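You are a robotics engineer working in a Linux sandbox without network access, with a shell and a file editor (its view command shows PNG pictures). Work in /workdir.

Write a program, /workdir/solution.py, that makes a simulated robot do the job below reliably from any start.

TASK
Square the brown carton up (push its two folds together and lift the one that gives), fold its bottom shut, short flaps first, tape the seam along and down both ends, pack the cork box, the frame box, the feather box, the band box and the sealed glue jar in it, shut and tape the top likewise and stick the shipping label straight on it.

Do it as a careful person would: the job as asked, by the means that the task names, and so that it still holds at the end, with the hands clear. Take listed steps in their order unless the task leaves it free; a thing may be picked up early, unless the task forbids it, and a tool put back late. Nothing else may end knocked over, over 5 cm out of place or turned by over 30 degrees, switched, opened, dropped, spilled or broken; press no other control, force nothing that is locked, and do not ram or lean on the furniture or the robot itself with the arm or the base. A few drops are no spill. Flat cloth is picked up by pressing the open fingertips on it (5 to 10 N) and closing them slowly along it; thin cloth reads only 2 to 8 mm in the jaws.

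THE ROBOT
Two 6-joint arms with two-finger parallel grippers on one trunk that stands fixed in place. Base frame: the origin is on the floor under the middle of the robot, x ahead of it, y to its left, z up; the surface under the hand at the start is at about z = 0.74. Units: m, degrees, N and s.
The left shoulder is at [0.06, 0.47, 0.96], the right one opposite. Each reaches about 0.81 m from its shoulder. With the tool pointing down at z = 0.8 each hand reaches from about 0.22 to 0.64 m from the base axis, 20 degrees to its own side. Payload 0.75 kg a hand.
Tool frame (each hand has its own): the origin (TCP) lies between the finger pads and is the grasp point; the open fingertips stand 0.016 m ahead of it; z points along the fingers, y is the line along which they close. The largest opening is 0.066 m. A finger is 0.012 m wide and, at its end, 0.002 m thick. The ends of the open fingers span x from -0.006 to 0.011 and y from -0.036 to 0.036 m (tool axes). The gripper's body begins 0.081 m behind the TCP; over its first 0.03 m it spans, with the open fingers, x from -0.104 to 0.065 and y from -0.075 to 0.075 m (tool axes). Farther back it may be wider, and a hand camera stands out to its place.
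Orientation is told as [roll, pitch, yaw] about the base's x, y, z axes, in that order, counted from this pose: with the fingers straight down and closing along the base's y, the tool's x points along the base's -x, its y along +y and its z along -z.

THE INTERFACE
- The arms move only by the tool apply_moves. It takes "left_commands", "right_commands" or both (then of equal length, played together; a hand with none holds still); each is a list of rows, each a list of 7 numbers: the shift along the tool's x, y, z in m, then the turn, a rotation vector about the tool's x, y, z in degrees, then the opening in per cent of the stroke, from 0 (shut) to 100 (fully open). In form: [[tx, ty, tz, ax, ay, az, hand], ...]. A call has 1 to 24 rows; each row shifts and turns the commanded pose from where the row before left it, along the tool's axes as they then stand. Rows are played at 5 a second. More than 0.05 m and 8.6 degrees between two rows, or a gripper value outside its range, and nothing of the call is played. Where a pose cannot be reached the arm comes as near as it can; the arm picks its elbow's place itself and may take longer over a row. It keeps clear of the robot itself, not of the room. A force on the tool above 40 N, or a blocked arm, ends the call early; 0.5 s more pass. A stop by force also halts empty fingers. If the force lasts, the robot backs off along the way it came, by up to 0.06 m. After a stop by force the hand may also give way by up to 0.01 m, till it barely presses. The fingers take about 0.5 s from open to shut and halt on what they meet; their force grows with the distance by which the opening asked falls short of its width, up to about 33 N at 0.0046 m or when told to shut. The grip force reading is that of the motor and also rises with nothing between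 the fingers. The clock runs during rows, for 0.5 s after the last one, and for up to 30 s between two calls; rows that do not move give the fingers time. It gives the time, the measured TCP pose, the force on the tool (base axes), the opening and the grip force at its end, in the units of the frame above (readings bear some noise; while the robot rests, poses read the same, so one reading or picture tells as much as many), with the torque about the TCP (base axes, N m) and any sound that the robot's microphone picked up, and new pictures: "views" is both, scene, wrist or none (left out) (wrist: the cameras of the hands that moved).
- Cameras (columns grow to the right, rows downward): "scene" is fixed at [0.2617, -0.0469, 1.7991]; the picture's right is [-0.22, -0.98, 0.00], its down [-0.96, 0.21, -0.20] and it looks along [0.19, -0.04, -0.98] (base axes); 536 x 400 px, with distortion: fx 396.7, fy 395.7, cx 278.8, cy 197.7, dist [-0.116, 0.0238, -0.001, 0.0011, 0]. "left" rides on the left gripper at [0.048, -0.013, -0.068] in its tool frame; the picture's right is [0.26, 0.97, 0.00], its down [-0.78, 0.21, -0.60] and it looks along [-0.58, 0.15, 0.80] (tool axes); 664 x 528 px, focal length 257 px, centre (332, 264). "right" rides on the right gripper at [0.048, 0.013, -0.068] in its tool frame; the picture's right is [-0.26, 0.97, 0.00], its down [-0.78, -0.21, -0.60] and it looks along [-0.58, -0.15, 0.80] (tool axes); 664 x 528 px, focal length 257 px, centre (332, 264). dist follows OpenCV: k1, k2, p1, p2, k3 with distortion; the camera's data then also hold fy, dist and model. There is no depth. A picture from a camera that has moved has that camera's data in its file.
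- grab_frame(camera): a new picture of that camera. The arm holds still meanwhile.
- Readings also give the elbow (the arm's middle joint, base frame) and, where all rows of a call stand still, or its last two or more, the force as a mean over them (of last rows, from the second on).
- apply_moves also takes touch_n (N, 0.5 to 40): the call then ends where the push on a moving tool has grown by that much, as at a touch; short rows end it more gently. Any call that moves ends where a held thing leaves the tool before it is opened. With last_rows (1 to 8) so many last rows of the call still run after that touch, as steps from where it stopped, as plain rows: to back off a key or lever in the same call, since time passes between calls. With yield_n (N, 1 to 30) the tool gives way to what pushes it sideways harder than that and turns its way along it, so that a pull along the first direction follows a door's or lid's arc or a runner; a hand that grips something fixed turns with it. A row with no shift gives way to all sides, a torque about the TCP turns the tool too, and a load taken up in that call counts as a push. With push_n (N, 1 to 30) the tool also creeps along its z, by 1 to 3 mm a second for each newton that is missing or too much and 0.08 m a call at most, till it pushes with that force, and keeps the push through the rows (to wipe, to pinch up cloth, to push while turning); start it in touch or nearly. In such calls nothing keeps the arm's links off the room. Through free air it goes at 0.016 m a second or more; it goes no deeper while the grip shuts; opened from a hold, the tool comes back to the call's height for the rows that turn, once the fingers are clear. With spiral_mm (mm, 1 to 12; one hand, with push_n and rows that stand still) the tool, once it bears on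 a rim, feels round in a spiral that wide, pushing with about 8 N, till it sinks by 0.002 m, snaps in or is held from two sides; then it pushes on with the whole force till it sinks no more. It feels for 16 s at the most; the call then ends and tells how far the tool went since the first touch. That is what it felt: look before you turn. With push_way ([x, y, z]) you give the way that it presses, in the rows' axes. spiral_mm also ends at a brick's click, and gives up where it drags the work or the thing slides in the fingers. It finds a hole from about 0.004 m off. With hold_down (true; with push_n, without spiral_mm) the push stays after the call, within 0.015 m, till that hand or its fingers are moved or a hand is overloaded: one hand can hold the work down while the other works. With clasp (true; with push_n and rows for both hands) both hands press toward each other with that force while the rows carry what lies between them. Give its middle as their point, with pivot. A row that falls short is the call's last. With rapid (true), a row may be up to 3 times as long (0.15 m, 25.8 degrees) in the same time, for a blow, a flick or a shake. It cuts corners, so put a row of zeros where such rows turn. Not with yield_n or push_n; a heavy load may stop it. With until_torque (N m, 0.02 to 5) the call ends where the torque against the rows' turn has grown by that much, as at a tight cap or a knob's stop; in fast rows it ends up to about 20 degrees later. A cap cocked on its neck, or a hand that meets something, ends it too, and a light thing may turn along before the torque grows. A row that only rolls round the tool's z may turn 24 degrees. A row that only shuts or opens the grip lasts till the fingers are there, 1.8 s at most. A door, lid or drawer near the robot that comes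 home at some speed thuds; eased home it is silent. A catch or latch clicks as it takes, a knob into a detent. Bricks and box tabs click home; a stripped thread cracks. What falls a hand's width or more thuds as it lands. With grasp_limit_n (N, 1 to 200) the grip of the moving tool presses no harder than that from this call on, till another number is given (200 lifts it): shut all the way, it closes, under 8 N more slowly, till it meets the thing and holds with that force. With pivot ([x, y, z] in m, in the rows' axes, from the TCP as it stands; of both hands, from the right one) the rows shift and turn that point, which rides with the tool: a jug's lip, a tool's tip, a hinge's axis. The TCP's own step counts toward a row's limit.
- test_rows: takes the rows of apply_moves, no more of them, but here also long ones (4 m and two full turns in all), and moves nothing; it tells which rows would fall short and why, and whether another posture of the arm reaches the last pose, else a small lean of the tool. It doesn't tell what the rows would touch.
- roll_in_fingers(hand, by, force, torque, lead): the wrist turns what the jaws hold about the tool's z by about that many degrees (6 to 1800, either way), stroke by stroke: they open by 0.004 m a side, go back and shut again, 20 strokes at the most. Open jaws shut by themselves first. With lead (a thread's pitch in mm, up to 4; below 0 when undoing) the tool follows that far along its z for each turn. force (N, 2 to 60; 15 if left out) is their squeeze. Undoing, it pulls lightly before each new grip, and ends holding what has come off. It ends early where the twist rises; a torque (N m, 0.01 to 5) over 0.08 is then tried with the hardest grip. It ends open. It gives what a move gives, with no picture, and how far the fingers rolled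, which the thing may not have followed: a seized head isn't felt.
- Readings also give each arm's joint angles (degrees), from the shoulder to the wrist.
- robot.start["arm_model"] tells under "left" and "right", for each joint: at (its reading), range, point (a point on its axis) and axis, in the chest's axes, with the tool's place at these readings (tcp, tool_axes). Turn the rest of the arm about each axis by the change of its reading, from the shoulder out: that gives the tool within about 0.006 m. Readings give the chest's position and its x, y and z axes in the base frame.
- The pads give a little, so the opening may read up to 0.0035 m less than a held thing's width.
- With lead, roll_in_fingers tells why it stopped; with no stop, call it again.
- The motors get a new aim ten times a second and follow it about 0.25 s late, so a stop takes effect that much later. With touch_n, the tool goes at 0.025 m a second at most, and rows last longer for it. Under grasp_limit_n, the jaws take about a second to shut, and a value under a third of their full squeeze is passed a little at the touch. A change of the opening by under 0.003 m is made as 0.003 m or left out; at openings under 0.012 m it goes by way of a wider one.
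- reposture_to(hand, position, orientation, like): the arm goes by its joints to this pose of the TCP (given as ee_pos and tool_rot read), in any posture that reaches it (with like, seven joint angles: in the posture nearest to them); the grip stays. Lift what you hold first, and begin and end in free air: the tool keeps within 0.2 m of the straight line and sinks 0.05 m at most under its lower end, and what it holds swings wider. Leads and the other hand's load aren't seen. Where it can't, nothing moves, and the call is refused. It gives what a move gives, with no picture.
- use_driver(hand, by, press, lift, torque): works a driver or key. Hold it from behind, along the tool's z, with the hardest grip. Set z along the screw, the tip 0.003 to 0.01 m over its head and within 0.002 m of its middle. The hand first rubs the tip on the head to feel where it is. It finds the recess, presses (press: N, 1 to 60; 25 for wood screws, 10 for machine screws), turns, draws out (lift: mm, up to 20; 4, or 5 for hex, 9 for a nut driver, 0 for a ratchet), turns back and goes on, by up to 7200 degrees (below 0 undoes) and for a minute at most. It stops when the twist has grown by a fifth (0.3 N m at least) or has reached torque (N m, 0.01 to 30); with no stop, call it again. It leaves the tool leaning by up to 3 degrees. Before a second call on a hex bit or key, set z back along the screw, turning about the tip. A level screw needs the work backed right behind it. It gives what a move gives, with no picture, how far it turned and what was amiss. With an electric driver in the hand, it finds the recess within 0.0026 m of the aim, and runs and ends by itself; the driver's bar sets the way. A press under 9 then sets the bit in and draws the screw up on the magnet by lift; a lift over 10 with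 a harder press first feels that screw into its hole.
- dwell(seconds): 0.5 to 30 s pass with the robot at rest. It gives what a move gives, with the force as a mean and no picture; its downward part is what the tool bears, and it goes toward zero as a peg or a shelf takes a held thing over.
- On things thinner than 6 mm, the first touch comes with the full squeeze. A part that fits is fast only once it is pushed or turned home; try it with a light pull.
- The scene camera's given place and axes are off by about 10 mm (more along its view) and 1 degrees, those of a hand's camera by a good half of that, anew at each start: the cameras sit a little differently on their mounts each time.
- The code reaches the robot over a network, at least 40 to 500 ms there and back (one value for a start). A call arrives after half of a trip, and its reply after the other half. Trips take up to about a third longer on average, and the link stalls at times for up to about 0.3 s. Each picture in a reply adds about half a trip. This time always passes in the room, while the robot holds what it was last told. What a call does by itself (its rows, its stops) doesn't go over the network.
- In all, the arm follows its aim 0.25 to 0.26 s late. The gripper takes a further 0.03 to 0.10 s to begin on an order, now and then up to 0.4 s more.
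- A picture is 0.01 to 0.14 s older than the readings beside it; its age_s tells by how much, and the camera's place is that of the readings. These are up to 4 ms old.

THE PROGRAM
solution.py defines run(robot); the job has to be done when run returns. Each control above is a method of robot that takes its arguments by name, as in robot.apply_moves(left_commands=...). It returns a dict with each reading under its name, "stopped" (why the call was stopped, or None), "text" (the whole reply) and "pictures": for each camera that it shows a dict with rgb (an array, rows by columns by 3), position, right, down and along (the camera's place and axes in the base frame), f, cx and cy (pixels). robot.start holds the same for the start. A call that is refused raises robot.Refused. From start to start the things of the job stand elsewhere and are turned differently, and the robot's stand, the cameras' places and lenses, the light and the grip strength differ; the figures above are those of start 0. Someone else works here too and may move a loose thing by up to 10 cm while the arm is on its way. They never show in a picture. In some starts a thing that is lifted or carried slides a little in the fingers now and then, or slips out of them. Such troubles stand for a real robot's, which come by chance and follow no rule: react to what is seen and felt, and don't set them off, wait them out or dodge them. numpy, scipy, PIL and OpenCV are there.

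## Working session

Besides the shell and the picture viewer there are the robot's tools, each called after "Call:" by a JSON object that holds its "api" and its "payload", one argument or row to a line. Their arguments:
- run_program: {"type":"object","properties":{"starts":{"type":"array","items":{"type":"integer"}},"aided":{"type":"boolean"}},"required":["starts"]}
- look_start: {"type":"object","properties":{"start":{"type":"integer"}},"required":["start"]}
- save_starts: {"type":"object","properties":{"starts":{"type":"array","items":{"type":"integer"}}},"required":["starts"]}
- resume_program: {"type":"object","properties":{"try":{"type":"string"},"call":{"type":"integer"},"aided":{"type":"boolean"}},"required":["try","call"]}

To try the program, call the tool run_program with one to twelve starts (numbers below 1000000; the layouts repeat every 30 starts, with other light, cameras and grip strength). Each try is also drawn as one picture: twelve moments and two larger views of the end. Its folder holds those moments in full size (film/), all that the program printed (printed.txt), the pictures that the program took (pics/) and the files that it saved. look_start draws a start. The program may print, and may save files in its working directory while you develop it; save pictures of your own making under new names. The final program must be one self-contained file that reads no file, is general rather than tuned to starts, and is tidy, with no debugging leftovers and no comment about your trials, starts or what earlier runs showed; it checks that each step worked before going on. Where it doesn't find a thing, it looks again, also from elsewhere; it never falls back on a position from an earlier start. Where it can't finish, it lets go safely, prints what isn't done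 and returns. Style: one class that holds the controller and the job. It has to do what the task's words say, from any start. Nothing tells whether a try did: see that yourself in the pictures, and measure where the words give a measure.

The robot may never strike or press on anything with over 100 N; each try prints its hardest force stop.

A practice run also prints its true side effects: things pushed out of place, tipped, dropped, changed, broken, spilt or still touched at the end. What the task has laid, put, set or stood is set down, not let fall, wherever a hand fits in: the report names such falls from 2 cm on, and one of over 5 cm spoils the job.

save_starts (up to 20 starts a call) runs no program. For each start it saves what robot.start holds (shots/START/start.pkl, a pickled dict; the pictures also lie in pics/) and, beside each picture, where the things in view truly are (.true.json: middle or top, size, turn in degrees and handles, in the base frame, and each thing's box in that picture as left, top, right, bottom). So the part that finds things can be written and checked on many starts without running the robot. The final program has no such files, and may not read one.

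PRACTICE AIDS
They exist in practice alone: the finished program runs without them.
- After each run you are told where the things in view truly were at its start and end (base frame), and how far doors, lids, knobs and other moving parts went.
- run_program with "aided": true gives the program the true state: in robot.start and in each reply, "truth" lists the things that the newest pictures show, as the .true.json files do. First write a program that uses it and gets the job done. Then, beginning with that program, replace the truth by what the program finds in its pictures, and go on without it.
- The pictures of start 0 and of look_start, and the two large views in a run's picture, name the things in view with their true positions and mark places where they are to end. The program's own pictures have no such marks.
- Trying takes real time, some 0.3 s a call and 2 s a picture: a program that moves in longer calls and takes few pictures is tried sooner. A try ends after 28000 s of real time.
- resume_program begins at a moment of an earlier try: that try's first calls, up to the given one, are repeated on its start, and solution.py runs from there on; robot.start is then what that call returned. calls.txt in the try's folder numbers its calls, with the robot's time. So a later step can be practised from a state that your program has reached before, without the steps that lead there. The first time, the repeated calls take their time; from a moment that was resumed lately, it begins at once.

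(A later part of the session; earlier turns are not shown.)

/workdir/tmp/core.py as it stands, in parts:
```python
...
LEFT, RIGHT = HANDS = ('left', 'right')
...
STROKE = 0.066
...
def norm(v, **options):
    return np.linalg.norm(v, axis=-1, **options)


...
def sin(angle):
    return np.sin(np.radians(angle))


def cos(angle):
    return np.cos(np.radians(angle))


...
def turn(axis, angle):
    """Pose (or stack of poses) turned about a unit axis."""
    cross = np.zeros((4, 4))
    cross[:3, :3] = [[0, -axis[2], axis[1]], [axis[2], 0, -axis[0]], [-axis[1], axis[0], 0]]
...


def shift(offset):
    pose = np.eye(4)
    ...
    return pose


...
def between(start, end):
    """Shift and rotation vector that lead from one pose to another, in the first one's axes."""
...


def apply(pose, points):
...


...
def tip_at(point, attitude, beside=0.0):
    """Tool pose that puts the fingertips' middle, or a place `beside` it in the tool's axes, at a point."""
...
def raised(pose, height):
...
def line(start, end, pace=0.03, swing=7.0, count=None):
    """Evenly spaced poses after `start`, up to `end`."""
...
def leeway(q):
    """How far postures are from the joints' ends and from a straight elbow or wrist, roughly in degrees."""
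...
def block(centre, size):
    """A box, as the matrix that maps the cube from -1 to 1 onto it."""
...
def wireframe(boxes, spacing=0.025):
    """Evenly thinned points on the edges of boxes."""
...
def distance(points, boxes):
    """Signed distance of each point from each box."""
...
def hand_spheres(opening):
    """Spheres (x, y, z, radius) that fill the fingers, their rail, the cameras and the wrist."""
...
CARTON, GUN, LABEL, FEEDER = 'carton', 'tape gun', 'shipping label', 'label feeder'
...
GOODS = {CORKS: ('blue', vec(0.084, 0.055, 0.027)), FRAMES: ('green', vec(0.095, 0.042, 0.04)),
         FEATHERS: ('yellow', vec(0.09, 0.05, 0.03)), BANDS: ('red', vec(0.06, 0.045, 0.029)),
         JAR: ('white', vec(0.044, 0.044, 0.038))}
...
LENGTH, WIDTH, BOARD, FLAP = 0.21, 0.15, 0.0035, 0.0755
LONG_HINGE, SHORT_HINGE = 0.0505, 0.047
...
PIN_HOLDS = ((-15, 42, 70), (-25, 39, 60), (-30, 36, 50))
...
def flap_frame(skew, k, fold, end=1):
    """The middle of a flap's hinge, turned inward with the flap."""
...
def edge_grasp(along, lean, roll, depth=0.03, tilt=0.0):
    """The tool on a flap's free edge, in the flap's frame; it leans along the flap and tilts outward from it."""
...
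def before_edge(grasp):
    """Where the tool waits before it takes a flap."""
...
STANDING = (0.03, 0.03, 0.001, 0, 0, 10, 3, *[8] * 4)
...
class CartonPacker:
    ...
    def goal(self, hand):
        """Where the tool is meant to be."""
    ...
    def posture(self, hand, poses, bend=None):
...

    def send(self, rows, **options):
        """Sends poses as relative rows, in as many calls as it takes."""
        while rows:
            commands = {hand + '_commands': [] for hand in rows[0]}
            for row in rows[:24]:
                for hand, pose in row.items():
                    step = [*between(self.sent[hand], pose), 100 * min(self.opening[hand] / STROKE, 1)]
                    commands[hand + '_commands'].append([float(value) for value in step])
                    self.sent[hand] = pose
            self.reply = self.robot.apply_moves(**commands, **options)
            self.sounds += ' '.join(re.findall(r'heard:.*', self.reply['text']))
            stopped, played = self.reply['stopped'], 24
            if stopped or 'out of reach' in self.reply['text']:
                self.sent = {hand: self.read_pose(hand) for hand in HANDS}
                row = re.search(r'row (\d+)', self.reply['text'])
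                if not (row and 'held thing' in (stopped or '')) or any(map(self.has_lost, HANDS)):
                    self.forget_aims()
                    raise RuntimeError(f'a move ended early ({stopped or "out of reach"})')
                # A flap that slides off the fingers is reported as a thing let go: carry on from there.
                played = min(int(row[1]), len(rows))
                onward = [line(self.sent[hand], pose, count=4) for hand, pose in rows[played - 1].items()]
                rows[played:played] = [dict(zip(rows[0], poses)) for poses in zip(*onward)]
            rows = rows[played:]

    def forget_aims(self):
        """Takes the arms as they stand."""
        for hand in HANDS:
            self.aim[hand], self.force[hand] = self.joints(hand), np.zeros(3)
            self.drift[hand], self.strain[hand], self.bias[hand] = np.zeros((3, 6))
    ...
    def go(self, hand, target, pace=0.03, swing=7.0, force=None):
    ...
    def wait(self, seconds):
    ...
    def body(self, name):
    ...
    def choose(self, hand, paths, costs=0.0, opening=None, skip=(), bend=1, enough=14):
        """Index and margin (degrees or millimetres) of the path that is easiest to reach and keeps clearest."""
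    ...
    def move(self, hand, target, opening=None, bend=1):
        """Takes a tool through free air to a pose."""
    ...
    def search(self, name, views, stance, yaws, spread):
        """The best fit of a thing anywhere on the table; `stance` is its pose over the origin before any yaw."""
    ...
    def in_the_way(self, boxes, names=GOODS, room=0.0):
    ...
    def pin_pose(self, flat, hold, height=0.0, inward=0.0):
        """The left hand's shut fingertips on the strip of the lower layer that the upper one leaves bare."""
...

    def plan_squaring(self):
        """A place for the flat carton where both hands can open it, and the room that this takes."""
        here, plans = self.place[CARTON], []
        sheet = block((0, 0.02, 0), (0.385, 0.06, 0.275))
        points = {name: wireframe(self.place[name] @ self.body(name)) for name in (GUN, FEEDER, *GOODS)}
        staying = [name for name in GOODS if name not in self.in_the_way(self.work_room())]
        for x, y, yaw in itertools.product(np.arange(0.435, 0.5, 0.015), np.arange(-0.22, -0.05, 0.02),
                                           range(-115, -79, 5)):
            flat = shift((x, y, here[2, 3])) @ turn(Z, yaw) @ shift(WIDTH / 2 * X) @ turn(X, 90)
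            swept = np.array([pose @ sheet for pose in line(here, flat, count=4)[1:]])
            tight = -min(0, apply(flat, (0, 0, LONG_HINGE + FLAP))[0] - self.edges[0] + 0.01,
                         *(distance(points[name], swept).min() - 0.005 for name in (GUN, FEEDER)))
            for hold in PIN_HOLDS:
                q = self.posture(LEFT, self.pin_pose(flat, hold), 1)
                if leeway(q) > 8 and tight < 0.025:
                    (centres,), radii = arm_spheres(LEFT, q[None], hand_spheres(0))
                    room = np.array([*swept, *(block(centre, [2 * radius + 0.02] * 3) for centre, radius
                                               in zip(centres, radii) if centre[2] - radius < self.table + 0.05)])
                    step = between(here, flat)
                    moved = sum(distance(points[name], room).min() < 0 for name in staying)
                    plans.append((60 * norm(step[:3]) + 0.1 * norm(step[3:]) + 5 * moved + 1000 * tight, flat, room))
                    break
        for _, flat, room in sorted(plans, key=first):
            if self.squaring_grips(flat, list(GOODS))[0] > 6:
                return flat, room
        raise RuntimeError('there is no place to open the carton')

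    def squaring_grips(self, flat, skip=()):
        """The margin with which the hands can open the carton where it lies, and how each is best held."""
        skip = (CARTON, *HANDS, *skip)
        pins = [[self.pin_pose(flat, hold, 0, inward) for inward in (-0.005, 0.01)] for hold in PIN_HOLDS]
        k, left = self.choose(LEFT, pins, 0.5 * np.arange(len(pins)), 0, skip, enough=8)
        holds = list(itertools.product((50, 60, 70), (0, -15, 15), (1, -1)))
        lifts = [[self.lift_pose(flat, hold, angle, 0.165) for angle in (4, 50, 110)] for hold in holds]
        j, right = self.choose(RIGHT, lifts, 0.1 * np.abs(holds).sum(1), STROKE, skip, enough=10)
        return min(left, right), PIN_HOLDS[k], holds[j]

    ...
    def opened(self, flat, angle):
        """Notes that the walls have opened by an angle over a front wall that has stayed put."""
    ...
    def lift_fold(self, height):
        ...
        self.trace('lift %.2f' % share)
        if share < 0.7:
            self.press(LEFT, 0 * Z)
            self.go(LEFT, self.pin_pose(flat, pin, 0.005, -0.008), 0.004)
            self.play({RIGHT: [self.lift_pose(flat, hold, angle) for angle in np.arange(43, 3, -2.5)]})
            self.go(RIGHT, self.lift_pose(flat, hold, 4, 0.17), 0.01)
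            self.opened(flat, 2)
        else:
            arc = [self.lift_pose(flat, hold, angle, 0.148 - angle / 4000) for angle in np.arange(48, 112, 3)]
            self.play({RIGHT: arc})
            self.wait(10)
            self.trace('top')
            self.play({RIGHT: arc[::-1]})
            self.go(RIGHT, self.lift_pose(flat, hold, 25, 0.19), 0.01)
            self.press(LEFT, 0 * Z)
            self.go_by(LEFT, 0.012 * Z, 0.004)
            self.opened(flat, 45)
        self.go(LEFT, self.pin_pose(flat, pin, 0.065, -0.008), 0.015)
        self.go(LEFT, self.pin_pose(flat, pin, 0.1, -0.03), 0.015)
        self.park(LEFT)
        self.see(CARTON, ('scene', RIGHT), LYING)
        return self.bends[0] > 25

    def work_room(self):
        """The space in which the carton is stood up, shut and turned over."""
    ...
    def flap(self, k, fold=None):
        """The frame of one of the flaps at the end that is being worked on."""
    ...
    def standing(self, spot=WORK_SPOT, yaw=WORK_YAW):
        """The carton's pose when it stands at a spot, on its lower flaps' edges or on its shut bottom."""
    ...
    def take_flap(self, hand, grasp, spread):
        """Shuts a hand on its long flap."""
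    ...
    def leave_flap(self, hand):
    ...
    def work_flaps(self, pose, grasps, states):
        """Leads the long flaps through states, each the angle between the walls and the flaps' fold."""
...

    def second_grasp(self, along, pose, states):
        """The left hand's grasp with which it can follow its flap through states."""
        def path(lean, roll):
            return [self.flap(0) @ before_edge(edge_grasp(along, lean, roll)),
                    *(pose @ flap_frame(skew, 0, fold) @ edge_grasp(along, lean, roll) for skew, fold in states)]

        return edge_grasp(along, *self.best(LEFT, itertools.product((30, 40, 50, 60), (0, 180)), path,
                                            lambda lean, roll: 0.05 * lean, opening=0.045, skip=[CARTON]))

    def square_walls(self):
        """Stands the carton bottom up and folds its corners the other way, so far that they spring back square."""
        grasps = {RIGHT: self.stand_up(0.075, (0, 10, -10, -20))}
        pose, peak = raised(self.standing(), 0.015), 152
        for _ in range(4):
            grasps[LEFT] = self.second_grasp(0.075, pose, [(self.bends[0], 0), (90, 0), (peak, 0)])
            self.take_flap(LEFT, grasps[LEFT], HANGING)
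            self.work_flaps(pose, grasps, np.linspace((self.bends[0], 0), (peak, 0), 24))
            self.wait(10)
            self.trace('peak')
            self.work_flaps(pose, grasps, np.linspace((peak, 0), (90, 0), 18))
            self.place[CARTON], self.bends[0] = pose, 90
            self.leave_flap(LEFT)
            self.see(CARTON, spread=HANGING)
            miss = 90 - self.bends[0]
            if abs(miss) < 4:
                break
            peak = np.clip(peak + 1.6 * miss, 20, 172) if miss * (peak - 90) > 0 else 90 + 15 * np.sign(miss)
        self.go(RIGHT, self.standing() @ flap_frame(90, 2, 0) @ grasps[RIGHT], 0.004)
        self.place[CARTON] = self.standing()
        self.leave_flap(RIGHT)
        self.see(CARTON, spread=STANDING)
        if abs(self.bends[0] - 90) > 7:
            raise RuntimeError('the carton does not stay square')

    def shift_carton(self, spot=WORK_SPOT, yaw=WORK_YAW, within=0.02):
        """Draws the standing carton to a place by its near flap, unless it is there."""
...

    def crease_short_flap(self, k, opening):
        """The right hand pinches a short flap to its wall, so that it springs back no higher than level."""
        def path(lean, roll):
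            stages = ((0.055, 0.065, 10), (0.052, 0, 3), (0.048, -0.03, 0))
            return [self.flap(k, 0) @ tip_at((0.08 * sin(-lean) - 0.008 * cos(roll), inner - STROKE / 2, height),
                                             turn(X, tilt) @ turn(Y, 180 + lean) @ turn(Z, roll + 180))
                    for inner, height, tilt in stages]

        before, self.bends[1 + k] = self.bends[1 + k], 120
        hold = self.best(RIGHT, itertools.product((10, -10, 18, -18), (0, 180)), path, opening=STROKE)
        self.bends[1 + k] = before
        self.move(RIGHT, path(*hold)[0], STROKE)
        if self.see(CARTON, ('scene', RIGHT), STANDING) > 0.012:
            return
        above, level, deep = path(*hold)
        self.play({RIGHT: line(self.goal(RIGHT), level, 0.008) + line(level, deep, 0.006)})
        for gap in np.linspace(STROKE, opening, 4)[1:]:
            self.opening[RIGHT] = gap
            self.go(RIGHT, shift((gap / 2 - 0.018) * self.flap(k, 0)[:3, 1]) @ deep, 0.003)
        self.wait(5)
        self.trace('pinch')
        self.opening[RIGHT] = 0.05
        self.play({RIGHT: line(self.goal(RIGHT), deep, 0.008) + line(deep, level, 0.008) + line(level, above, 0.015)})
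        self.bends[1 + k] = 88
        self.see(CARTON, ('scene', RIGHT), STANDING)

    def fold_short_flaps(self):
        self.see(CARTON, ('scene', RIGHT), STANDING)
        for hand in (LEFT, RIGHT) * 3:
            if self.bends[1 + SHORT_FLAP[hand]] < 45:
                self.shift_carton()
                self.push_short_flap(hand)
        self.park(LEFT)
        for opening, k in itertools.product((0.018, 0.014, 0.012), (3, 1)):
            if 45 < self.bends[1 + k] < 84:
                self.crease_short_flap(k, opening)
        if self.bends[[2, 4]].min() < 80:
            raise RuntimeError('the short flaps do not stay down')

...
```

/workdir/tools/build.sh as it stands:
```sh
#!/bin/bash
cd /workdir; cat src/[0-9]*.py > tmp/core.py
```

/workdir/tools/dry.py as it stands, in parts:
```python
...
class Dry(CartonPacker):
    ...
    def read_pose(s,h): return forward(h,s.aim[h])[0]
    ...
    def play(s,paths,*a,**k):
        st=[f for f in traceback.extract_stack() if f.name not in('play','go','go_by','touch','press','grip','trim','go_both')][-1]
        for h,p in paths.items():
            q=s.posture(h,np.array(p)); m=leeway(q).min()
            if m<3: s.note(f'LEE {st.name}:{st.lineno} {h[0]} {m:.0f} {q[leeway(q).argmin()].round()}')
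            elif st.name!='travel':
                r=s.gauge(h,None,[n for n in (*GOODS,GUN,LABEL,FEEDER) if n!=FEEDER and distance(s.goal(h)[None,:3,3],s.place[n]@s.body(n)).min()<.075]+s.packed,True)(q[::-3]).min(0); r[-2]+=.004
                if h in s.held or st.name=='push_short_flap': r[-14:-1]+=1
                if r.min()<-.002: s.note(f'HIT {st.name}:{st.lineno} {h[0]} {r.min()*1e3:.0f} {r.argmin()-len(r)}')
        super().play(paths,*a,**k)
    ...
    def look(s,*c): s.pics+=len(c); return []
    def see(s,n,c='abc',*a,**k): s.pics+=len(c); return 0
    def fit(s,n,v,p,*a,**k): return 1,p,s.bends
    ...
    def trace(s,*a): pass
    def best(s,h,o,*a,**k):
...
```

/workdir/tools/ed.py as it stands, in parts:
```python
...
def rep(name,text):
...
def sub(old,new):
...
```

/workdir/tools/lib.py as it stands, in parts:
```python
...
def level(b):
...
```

```bash
cd /workdir
cat > tmp/e.py <<'E'
import sys; sys.path.insert(0,'tools')
from ed import *
rep('send','''
    def send(self, rows, **options):
        """Sends poses as relative rows, in as many calls as it takes."""
        while rows:
            commands = {hand + '_commands': [] for hand in rows[0]}
            for row in rows[:24]:
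                for hand, pose in row.items():
                    step = [*between(self.sent[hand], pose), 100 * min(self.opening[hand] / STROKE, 1)]
                    commands[hand + '_commands'].append([float(value) for value in step])
                    self.sent[hand] = pose
            self.reply = self.robot.apply_moves(**commands, **options)
            self.sounds += ' '.join(re.findall(r'heard:.*', self.reply['text']))
            stopped, last = self.reply['stopped'], re.search(r'row (\\d+)', self.reply['text'])
            played = min(int(last[1]) if last else 24, len(rows))
            if stopped:
                self.sent = {hand: self.read_pose(hand) for hand in HANDS}
                if 'held thing' not in stopped or any(map(self.has_lost, HANDS)):
                    self.forget_aims()
                    raise RuntimeError(f'a move ended early ({stopped})')
                # A flap that slides off the fingers is reported as a thing let go: carry on from there.
                onward = [line(self.sent[hand], pose, count=4) for hand, pose in rows[played - 1].items()]
                rows[played:played] = [dict(zip(rows[0], poses)) for poses in zip(*onward)]
            elif 'out of reach' in self.reply['text']:
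                self.sent.update(rows[played - 1])
                self.forget_aims()
                raise RuntimeError('a pose is out of reach')
            rows = rows[played if stopped else 24:]
''')
rep('plan_squaring','''
    def plan_squaring(self):
        """A place for the flat carton where both hands can open it, and the room that this takes."""
        here, plans = self.place[CARTON], []
        sheet = block((-0.005, 0.02, 0), (0.385, 0.06, 0.27))
        points = {name: wireframe(self.place[name] @ self.body(name), 0.012) for name in (GUN, FEEDER, *GOODS)}
        staying = [name for name in GOODS if name not in self.in_the_way(self.work_room())]
        for x, y, yaw in itertools.product(np.arange(0.435, 0.52, 0.015), np.arange(-0.24, -0.05, 0.02),
                                           range(-125, -79, 5)):
            flat = shift((x, y, here[2, 3])) @ turn(Z, yaw) @ shift(WIDTH / 2 * X) @ turn(X, 90)
            holds = [hold for hold in PIN_HOLDS if self.pin_margin(flat, hold) > 7]
            if holds:
                swept = np.array(line(here, flat, count=4)[1:]) @ sheet
                tight = -min(0, apply(flat, (0, 0, LONG_HINGE + FLAP))[0] - self.edges[0] + 0.01,
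                             distance(points[GUN], swept).min(), 3 * distance(points[FEEDER], swept[-1:]).min())
                spheres = hand_spheres(0)
                centres = apply(self.pin_pose(flat, holds[0]), spheres[:, :3])
                room = np.array([*swept, *(block(centre, [2 * radius + 0.02] * 3) for centre, radius
                                           in zip(centres, spheres[:, 3]) if centre[2] - radius < self.table + 0.05)])
                step = between(here, flat)
                moved = sum(distance(points[name], room).min() < 0 for name in staying)
                plans.append((60 * norm(step[:3]) + 0.1 * norm(step[3:]) + 5 * moved + 1000 * tight, flat, room))
        for _, flat, room in sorted(plans, key=first):
            if self.squaring_grips(flat, list(GOODS))[0] > 6:
                return flat, room
        raise RuntimeError('there is no place to open the carton')

    def pin_margin(self, flat, hold):
        """How well the left hand reaches the strip, with the lower aim of its push clear of the robot's stand."""
        pose, spheres = self.pin_pose(flat, hold), hand_spheres(0)
        stand = distance(apply(raised(pose, -0.035), spheres[:, :3]), self.fixtures[0][None])[:, 0] - spheres[:, 3]
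        return min(leeway(self.posture(LEFT, pose, 1)), 1000 * stand.min() + 6)
''')
sub("""        pins = [[self.pin_pose(flat, hold, 0, inward) for inward in (-0.005, 0.01)] for hold in PIN_HOLDS]
        k, left = self.choose(LEFT, pins, 0.5 * np.arange(len(pins)), 0, skip, enough=8)
""","""        pin = max(PIN_HOLDS, key=lambda hold: min(self.pin_margin(flat, hold), 7))
        _, left = self.choose(LEFT, [[self.pin_pose(flat, pin, 0, inward) for inward in (-0.005, 0.008)]], 0, 0, skip)
""")
sub("return min(left, right), PIN_HOLDS[k], holds[j]","return min(left, right, self.pin_margin(flat, pin)), pin, holds[j]")
sub("np.arange(48, 112, 3)","np.arange(48, 106, 3)")
sub("self.opened(flat, 45)","self.opened(flat, 54)")
rep('second_grasp','''
    def second_grasp(self, along, pose, states):
        """The left hand's grasp with which it can follow its flap through states."""
        def path(lean, roll):
            return [self.flap(0) @ before_edge(edge_grasp(along, lean, roll)),
                    *(pose @ flap_frame(skew, 0, fold) @ edge_grasp(along, lean, roll) for skew, fold in states)]

        return edge_grasp(along, *self.best(LEFT, itertools.product((20, 30, 40, 50, 60), (0, 180)), path,
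                                            lambda lean, roll: 0.05 * lean, opening=0.045, skip=[CARTON]))

    def spread_flaps(self, pose, grasps, fold):
        """Both hands bend the long flaps outward, out of the way; then the left one lets go."""
        self.work_flaps(pose, grasps, np.linspace((90, 0), (90, fold), 14))
        self.wait(5)
        self.trace('spread')
        self.work_flaps(pose, grasps, np.linspace((90, fold), (90, fold / 2), 8))
        self.place[CARTON], self.bends[[0, 1, 3]] = pose, (90, fold / 2, fold / 2)
        self.leave_flap(LEFT)
''')
sub("[(self.bends[0], 0), (90, 0), (peak, 0)])","[(self.bends[0], 0), (peak, 0), (90, 0), (90, -30)])")
sub("""            self.place[CARTON], self.bends[0] = pose, 90
            self.leave_flap(LEFT)
""","""            self.spread_flaps(pose, grasps, -30)
""")
sub("self.standing() @ flap_frame(90, 2, 0) @ grasps[RIGHT]","self.standing() @ flap_frame(90, 2, -15) @ grasps[RIGHT]")
rep('push_short_flap','')
rep('crease_short_flap','''
    def fold_short_flap(self, k, opening):
        """The right hand folds a short flap in and pinches it to its wall, so that it springs back no higher than level.

        The left hand holds the far flap; pushing close to that one keeps the walls from racking.
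        """
        def at(inward, height, lean, roll):
            spot = np.interp(inward, (0.025, 0.052), (0.045, 0.08 * sin(lean))) * side, inward - STROKE / 2, height
            attitude = turn(X, 3 + 100 * min(height, 0.06)) @ turn(Y, 180 - side * lean) @ turn(Z, roll)
            return self.flap(k, 0) @ tip_at(spot, attitude)

        def path(*hold):
            arc = [(0.06 * sin(fold), 0.06 * cos(fold)) for fold in range(-15, 61, 5)]
            down = np.linspace((0.052, 0.03), (0.048, -0.03), 10)
            return [at(*place, *hold) for place in ((-0.018, 0.1), (-0.017, 0.085), (-0.016, 0.07), *arc, *down)]

        side = k - 2
        self.take_flap(LEFT, self.second_grasp(0.06 * side, self.place[CARTON], [self.bends[:2]]), STANDING)
        before, self.bends[1 + k] = self.bends[1 + k], 120
        hold = self.best(RIGHT, itertools.product((20, 12, 28), (0, 180)), lambda *hold: path(*hold)[::4], opening=STROKE)
        self.bends[1 + k] = before
        self.move(RIGHT, path(*hold)[0], STROKE)
        self.see(CARTON, ('scene', RIGHT), STANDING)
        *way, deep = path(*hold)
        self.play({RIGHT: way[:13]})
        self.trace('short')
        self.play({RIGHT: [*way[13:], deep]})
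        for gap in np.linspace(STROKE, opening, 4)[1:]:
            self.opening[RIGHT] = gap
            self.go(RIGHT, shift((gap / 2 - 0.018) * self.flap(k, 0)[:3, 1]) @ deep, 0.003)
        self.wait(5)
        self.trace('pinch')
        self.opening[RIGHT] = 0.05
        self.play({RIGHT: [*line(self.goal(RIGHT), deep, 0.008), *way[:-10:-1], at(0.052, 0.05, *hold),
                           at(0.052, 0.08, *hold)]})
        self.bends[1 + k] = 90
        self.leave_flap(LEFT)
        self.check_flap(k)

    def check_flap(self, k):
        """Sees how far a flap has sprung back."""
        views, fits = self.look('scene', *HANDS), []
        for self.bends[1 + k] in (92, 65, 35, 5):
            fits.append(self.fit(CARTON, views, self.place[CARTON], STANDING))
        self.trace(str([(round(f[0], 2), round(f[2][1 + k])) for f in fits]).replace('np.float64', ''))
        _, self.place[CARTON], self.bends = max(fits, key=first)
''')
rep('fold_short_flaps','''
    def fold_short_flaps(self):
        self.see(CARTON, ('scene', RIGHT), STANDING)
        for opening, k in itertools.product((0.022, 0.018, 0.014), (3, 1)):
            if self.bends[1 + k] < 80:
                self.shift_carton()
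                self.fold_short_flap(k, opening)
        if self.bends[[2, 4]].min() < 75:
            raise RuntimeError('the short flaps do not stay down')
''')
E
python3 tmp/e.py; tools/build.sh; time V=1 W=200 python3 tools/dry.py 1 4 0 1 7 28 6 4 | cut -c1-330
```

```text
0 11s c99 p45 (0.39,-0.13,143) l:cor (120,) (-20,0,16) (40,180) (20,180) (20,0) HIT fold_short_flap:1480 r -13 -4 HIT fold_short_flap:1483 r -15 -4 HIT fold_short_flap:1487 r -8 -4 (50,0) HIT take_fla
1 16s c117 p52 (0.39,-0.13,143) l:cor l:fra (120,) (0,0,8) (40,180) (20,180) (20,0) HIT fold_short_flap:1480 r -13 -4 HIT fold_short_flap:1483 r -15 -4 HIT fold_short_flap:1487 r -8 -4 (50,0) HIT take
7 4s c35 p17 (0.51,-0.10,-85) (120,) ERR RuntimeError('the right hand has no room to work') square_walls:1403 stand_up:1360 best:45 best:720
28 5s c82 p38 (0.39,-0.13,143) (120,) (-20,0,16) (40,180) (20,180) (20,0) HIT fold_short_flap:1480 r -13 -4 HIT fold_short_flap:1483 r -15 -4 HIT fold_short_flap:1487 r -8 -4 (50,0) HIT take_flap:1333
6 22s c131 p59 (0.39,-0.13,143) l:cor r:fra l:glu (120,) (0,0,8) (40,180) (20,180) (20,0) HIT fold_short_flap:1480 r -13 -4 HIT fold_short_flap:1483 r -15 -4 HIT fold_short_flap:1487 r -8 -4 (50,0) HI
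4 11s c99 p45 (0.39,-0.13,143) l:cor (120,) (-20,0,8) (40,180) (20,180) (20,0) HIT fold_short_flap:1480 r -13 -4 HIT fold_short_flap:1483 r -15 -4 HIT fold_short_flap:1487 r -8 -4 (50,0) HIT take_flap
real	0m38.706s
user	0m57.520s
sys	0m10.519s
```

```bash
cd /workdir; ls; wc -l src/*.py; cat src/00_head.py src/10_geom.py src/20_shapes.py
```

```text
__pycache__
exp
old
pics
runs
shots
solution.py
src
start0
tmp
tools
   25 src/00_head.py
  159 src/10_geom.py
  166 src/20_shapes.py
  137 src/30_image.py
  302 src/40_motion.py
  238 src/50_vision.py
  117 src/60_goods.py
  171 src/70_setup.py
  131 src/72_stand.py
  173 src/74_shut.py
    5 src/90_run.py
   90 src/dev.py
 1714 total
"""Squares a flat carton up, tapes its bottom, packs it, tapes its top and labels it.

Lengths are in metres, angles in degrees, forces in newtons; poses are 4 x 4 matrices in the base frame.
"""
import itertools
import re

import cv2
import numpy as np
from scipy import sparse
from scipy.sparse.csgraph import connected_components
from scipy.spatial.transform import Rotation

LEFT, RIGHT = HANDS = ('left', 'right')
SIDE, OTHER = {LEFT: 1, RIGHT: -1}, {LEFT: RIGHT, RIGHT: LEFT}
X, Y, Z = np.eye(3)

# The arms.
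UPPER_ARM, FOREARM, HAND, ELBOW_OFFSET = 0.30585, 0.3, 0.1997, 11.228
LIMITS = np.array([[-175, -104, 2, -175, -105, -175], [175, 70, 178, 175, 126, 175]])
STIFFNESS = np.array([3.3, 4.6, 6.0, 1.1, 3.0, 0.35])  # N m per degree
STROKE = 0.066
FINGER_SPHERES = 20
FINGERTIP = np.array([0.004, 0.0, 0.016])


def vec(*values):
    return np.array(values, float)


def norm(v, **options):
    return np.linalg.norm(v, axis=-1, **options)


def unit(v):
    return v / np.maximum(norm(v, keepdims=True), 1e-12)


def sin(angle):
    return np.sin(np.radians(angle))


def cos(angle):
    return np.cos(np.radians(angle))


def atan(y, x):
    return np.degrees(np.arctan2(y, x))


def wrap(angle, period=360):
    return (angle + period / 2) % period - period / 2


def heading(angle):
    return vec(cos(angle), sin(angle), 0)


def turn(axis, angle):
    """Pose (or stack of poses) turned about a unit axis."""
    cross = np.zeros((4, 4))
    cross[:3, :3] = [[0, -axis[2], axis[1]], [axis[2], 0, -axis[0]], [-axis[1], axis[0], 0]]
    angle = np.asarray(angle, float)[..., None, None]
    return np.eye(4) + sin(angle) * cross + (1 - cos(angle)) * (cross @ cross)


def shift(offset):
    pose = np.eye(4)
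    pose[:3, 3] = offset
    return pose


def motion(step):
    """Pose from a shift and a rotation vector."""
    pose = shift(step[:3])
    pose[:3, :3] = Rotation.from_rotvec(step[3:6], degrees=True).as_matrix()
    return pose


def between(start, end):
    """Shift and rotation vector that lead from one pose to another, in the first one's axes."""
    change = np.linalg.solve(start, end)
    return np.r_[change[:3, 3], Rotation.from_matrix(change[:3, :3]).as_rotvec(degrees=True)]


def apply(pose, points):
    return np.asarray(points) @ pose[:3, :3].T + pose[:3, 3]


def axes(z, y, origin=(0, 0, 0)):
    """Pose with the given z axis and its y axis as near to the given one as it can be."""
    z = unit(z)
    y = unit(y - z * (y @ z))
    pose = shift(origin)
    pose[:3, :3] = np.column_stack([np.cross(y, z), y, z])
    return pose


def bearing(way):
    return atan(way[1], way[0])


def pointing(azimuth, slope, roll=0.0):
    """A tool that points that way and that far down; without roll its fingers close level."""
    return turn(Z, azimuth) @ turn(Y, 90 + slope) @ turn(Z, roll)


def tip_at(point, attitude, beside=0.0):
    """Tool pose that puts the fingertips' middle, or a place `beside` it in the tool's axes, at a point."""
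    return shift(point) @ attitude @ shift(-FINGERTIP - beside)


def tip_on(point, attitude, way):
    """Tool pose in which the shut fingertips, coming along `way`, just touch a point."""
    return tip_at(point, attitude, np.clip(4 * way @ attitude[:3, :3], -1, 1) * (0.005, 0.002, 0))


def raised(pose, height):
    return shift(height * Z) @ pose


def line(start, end, pace=0.03, swing=7.0, count=None):
    """Evenly spaced poses after `start`, up to `end`."""
    step = between(start, end)
    count = count or max(1, int(np.ceil(max(norm(step[:3]) / pace, norm(step[3:]) / swing))))
    return [start @ motion(step * k / count) for k in range(1, count + 1)]


def eased(start, path):
    """The path with its last step drawn out, so that the hand comes to rest gently."""
    before = path[-2] if len(path) > 1 else start
    step = between(before, path[-1])
    if norm(step[:3]) < 0.008 and norm(step[3:]) < 2:
        return list(path)
    return [*path[:-1], before @ motion(0.6 * step), before @ motion(0.9 * step), path[-1]]


def shoulder(hand):
    return vec(0.06, 0.47 * SIDE[hand], 0.96)


def forward(hand, q):
    """Tool pose, elbow and wrist at joint angles (or a stack of them)."""
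    q1, q2, q3, q4, q5, q6 = np.moveaxis(q, -1, 0)
    sense = -SIDE[hand]
    waist = turn(Z, sense * q1)
    elbow = shoulder(hand) + (waist @ turn(Y, q2 + ELBOW_OFFSET))[..., :3, 2] * UPPER_ARM
    forearm = waist @ turn(Y, q2 + q3 - 90)
    wrist = elbow + forearm[..., :3, 0] * FOREARM
    tool = forearm @ turn(X, sense * q4) @ turn(Y, q5) @ turn(X, sense * q6) @ turn(Y, 90)
    tool[..., :3, 3] = wrist + tool[..., :3, 2] * HAND
    return tool, elbow, wrist


def inverse(hand, tool, bend):
    """Joint angles for tool poses, with the wrist bent down (1) or up (-1); NaN where out of reach."""
    sense = -SIDE[hand]
    arm = tool[..., :3, 3] - tool[..., :3, 2] * HAND - shoulder(hand)
    span = norm(arm)
    span = np.where((span < UPPER_ARM + FOREARM) & (span > 0.05), span, np.nan)
    waist = atan(arm[..., 1], arm[..., 0])
    rise = np.degrees(np.arccos((UPPER_ARM ** 2 + span ** 2 - FOREARM ** 2) / (2 * UPPER_ARM * span)))
    inner = np.degrees(np.arccos((UPPER_ARM ** 2 + FOREARM ** 2 - span ** 2) / (2 * UPPER_ARM * FOREARM)))
    q2 = atan(norm(arm[..., :2]), arm[..., 2]) - rise - ELBOW_OFFSET
    q3 = 180 - inner + ELBOW_OFFSET
    m = turn(Y, 90 - q2 - q3) @ turn(Z, -waist) @ tool @ turn(Y, -90)
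    q4 = atan(bend * m[..., 1, 0], -bend * m[..., 2, 0])
    q5 = bend * np.degrees(np.arccos(np.clip(m[..., 0, 0], -1, 1)))
    q6 = atan(bend * m[..., 0, 1], bend * m[..., 0, 2])
    return np.stack([sense * waist, q2, q3, sense * q4, q5, sense * q6], -1)


def leeway(q):
    """How far postures are from the joints' ends and from a straight elbow or wrist, roughly in degrees."""
    ends = np.minimum(q - LIMITS[0], LIMITS[1] - q).min(-1)
    return np.nan_to_num(np.minimum(ends, np.minimum(0.7 * (q[..., 2] - 22), 1.5 * np.abs(q[..., 4]) - 8)), nan=-99)


def jacobian(hand, q):
    """Shift (m) and turn (rad) of the tool for each radian of each joint."""
    tool, nudged = forward(hand, q)[0], forward(hand, q + 0.01 * np.eye(6))[0]
    spin = nudged[:, :3, :3] @ tool[:3, :3].T
    return np.c_[nudged[:, :3, 3] - tool[:3, 3], spin[:, 2, 1], spin[:, 0, 2], spin[:, 1, 0]].T / np.radians(0.01)


def block(centre, size):
    """A box, as the matrix that maps the cube from -1 to 1 onto it."""
    return shift(centre) @ np.diag([*np.divide(size, 2), 1])


def drum(centre, radius, height, count=8):
    """An upright cylinder made of boxes."""
    slab = block((0, 0, 0), (2 * radius, 2 * radius * np.tan(np.pi / 2 / count), height))
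    return shift(centre) @ turn(Z, np.arange(count) * 180 / count) @ slab


def edge_points(boxes, spacing):
    """Points along the edges of boxes: for each its box, its place in the cube and its edge's axis."""
    index, places, along = [], [], []
    for k, axis in itertools.product(range(len(boxes)), range(3)):
        count = int(np.ceil(2 * norm(boxes[k, :3, axis]) / spacing))
        grid = np.meshgrid((2 * np.arange(count) + 1) / count - 1, (-1, 1), (-1, 1))
        places.append(np.roll(np.reshape(grid, (3, -1)).T, axis, 1))
        index += [k] * 4 * count
        along += [axis] * 4 * count
    return np.array(index), np.c_[np.vstack(places), np.ones(len(index))], np.array(along)


def on_boxes(boxes, index, places):
    return np.einsum('nij,nj->ni', boxes[index, :3], places)


def wireframe(boxes, spacing=0.025):
    """Evenly thinned points on the edges of boxes."""
    points = on_boxes(boxes, *edge_points(boxes, spacing / 3)[:2])
    points = points[np.argsort(-norm(points - points.mean(0)))]
    return points[np.unique(np.round(points / spacing), axis=0, return_index=True)[1]]


def distance(points, boxes):
    """Signed distance of each point from each box."""
    half = np.linalg.norm(boxes[:, :3, :3], axis=1)
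    ways = boxes[:, :3, :3] / half[:, None]
    local = np.tensordot(points, ways, (-1, 1)) - np.einsum('ki,kij->kj', boxes[:, :3, 3], ways)
    beyond = np.abs(local) - half
    return norm(np.maximum(beyond, 0)) + np.minimum(beyond.max(-1), 0)


def cast(origin, rays, boxes):
    """How far each ray runs, in its own lengths, till it meets one of the boxes."""
    back = np.linalg.inv(boxes)
    start = back[:, :3, :3] @ origin + back[:, :3, 3]
    way = np.tensordot(rays, back[:, :3, :3], (-1, 2)) + 1e-12
    enter, leave = ((-np.sign(way) - start) / way).max(-1), ((np.sign(way) - start) / way).min(-1)
    return np.where((enter < leave) & (enter > 0), enter, np.inf).min(-1)


def hand_spheres(opening):
    """Spheres (x, y, z, radius) that fill the fingers, their rail, the cameras and the wrist."""
    finger = [(0.004, 0.004, 0.0, 0.009), (-0.009, 0.007, -0.001, 0.011), (-0.024, 0.01, -0.003, 0.015),
              (-0.044, 0.013, -0.008, 0.02), (-0.064, 0.013, -0.006, 0.01)]
    spheres = [(x, side * (opening / 2 + r), z, r) for z, r, *xs in finger for x in xs for side in (1, -1)]
    spheres += [(x, y, -0.092, 0.016) for y in np.linspace(-0.06, 0.06, 7) for x in (-0.01, 0.01)]
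    spheres += [(0.05, 0, -0.082, 0.02), (-0.05, 0, -0.13, 0.018)]
    spheres += [(x, y, z, 0.02) for x, z in ((-0.1, -0.115), (-0.08, -0.128), (-0.105, -0.135))
                for y in (-0.008, 0.008)]
    return np.array(spheres + [(-0.008, 0, z, 0.036) for z in (-0.125, -0.16, -0.2)])


def arm_spheres(hand, q, carried):
    """Centres and radii of spheres round an arm and what it carries, for a stack of postures."""
    tool, elbow, wrist = forward(hand, q)
    centres = carried[:, :3] @ np.swapaxes(tool[:, :3, :3], 1, 2) + tool[:, None, :3, 3]
    links = [np.linspace(wrist, elbow, 8, axis=1), np.linspace(elbow, shoulder(hand), 6, axis=1)]
    return np.concatenate([centres, *links], 1), np.r_[carried[:, 3], np.full(14, 0.04)]


# Colours as ranges of hue, saturation and value, once the picture is balanced on the table's green.
TABLE_GREEN = vec(0.3825, 0.5, 0.435)
COLOURS = {
    'table': ((115, 175), (0.13, 0.34), (0.12, 9)),
    'card': ((25, 52), (0.27, 1), (0.1, 9)),
    'tape': ((22, 41), (0.54, 1), (0.1, 9)),
    'red': ((-15, 15), (0.35, 1), (0.1, 9)),
    'yellow': ((42, 62), (0.42, 1), (0.1, 9)),
    'green': ((120, 160), (0.35, 1), (0.08, 9)),
    'blue': ((200, 230), (0.36, 1), (0.1, 9)),
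    'white': ((-180, 360), (-1, 0.12), (0.36, 9)),
}

# The things of the job, each in its own frame.
CARTON, GUN, LABEL, FEEDER = 'carton', 'tape gun', 'shipping label', 'label feeder'
CORKS, FRAMES, FEATHERS, BANDS, JAR = 'cork box', 'frame box', 'feather box', 'band box', 'glue jar'
GOODS = {CORKS: ('blue', vec(0.084, 0.055, 0.027)), FRAMES: ('green', vec(0.095, 0.042, 0.04)),
         FEATHERS: ('yellow', vec(0.09, 0.05, 0.03)), BANDS: ('red', vec(0.06, 0.045, 0.029)),
         JAR: ('white', vec(0.044, 0.044, 0.038))}
SHAPES = {name: {colour: block((0, 0, 0), size)[None]} for name, (colour, size) in GOODS.items()}
SHAPES[JAR] = {'white': drum((0, 0, 0), 0.022, 0.038)}
SHAPES[LABEL] = {'white': block((0, 0, 0), (0.114, 0.076, 0.0004))[None]}
SHAPES[FEEDER] = {None: block((0.027, 0, -0.0385), (0.118, 0.12, 0.074))[None]}
# The gun's origin is the middle of its roller; x runs from the handle to the roller, y toward the roll.
SHAPES[GUN] = {
    'tape': drum((-0.107, 0.0595, 0), 0.0537, 0.049, 14),
    'red': np.array([block((-0.2305, 0.0315, 0), (0.129, 0.022, 0.028)),
                     block((-0.2305, 0.0315, 0), (0.129, 0.019, 0.031)),
                     *drum((-0.107, 0.0595, 0.024), 0.0367, 0.002, 10)]),
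    None: np.array([block((-0.03, 0.01, 0), (0.085, 0.045, 0.05))]),
}
RESTING = {GUN: 0.029, LABEL: 0.075, CARTON: 0.006, **{name: size[2] / 2 for name, (_, size) in GOODS.items()}}
ROLLER = 0.0125
GUN_GRASP = shift((-0.186, 0.0315, -0.009)) @ pointing(0, 50, 180)

# The carton's x runs along its length and its z toward the end that is being worked on.
LENGTH, WIDTH, BOARD, FLAP = 0.21, 0.15, 0.0035, 0.0755
LONG_HINGE, SHORT_HINGE = 0.0505, 0.047
END, FACE = LENGTH / 2 + BOARD, LONG_HINGE + BOARD / 2
# The flaps that each hand works on.
LONG_FLAP, SHORT_FLAP = {LEFT: 0, RIGHT: 2}, {LEFT: 1, RIGHT: 3}

# Where both arms reach all sides of the carton.
WORK_SPOT, WORK_YAW = vec(0.39, -0.13), 143
# Azimuth, slope and roll with which the left hand fits between the table and the opening carton.
PIN_HOLDS = ((-15, 42, 70), (-25, 39, 60), (-30, 36, 50))


def wall_frame(skew, k):
    """The middle of a wall, with x along it and y inward; `skew` is the angle between the walls."""
    middle = (1 if k in (1, 2) else -1) * (LENGTH * X if k % 2 else WIDTH * heading(skew)) / 2
    return shift(middle) @ turn(Z, 180 * (k // 2) + skew * (k % 2)) @ shift(-BOARD / 2 * Y)


def flap_frame(skew, k, fold, end=1):
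    """The middle of a flap's hinge, turned inward with the flap."""
    return wall_frame(skew, k) @ shift(end * (SHORT_HINGE if k % 2 else LONG_HINGE) * Z) @ turn(X, -end * fold)


def carton_panels(bends):
    """Walls and flaps; `bends` holds the angle between the walls, then the four upper and four lower folds."""
    panels = []
    for k, (span, hinge) in enumerate([(LENGTH, LONG_HINGE), (WIDTH, SHORT_HINGE)] * 2):
        panels.append(wall_frame(bends[0], k) @ block((0, 0, 0), (span, BOARD, 2 * hinge)))
        for end, fold in ((1, bends[1 + k]), (-1, bends[5 + k])):
            panels.append(flap_frame(bends[0], k, fold, end) @ block(end * FLAP / 2 * Z, (span - 0.004, BOARD, FLAP)))
    return np.array(panels)


def edge_grasp(along, lean, roll, depth=0.03, tilt=0.0):
    """The tool on a flap's free edge, in the flap's frame; it leans along the flap and tilts outward from it."""
    return tip_at((along, 0, FLAP - depth), turn(X, tilt) @ turn(Y, 180 + lean) @ turn(Z, roll))


def before_edge(grasp):
    """Where the tool waits before it takes a flap."""
    tip = apply(grasp, FINGERTIP)
    return shift((tip[0], 0, FLAP + 0.016)) @ turn(X, 57 * grasp[1, 2]) @ shift(-tip) @ grasp


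CELL = 0.005
GRID = np.stack(np.meshgrid(np.arange(0.15, 0.85, CELL), np.arange(-0.8, 0.55, CELL), 0, indexing='ij'), -1)[:, :, 0]
CORNERS = np.array(list(itertools.product((-1, 1), repeat=3)))
# How far a thing may be from where it is thought to be: shift, turn, then the carton's bends.
ON_TABLE = (0.03, 0.03, 0, 0, 0, 15)
LYING = (0.03, 0.03, 0.01, 0, 0, 15, 15, *[3] * 8)
STANDING = (0.03, 0.03, 0.001, 0, 0, 10, 3, *[8] * 4)
HANGING = (0.02, 0.02, 0.01, 4, 4, 8, 15, *[3] * 8)


def first(items):
    return items[0]
```

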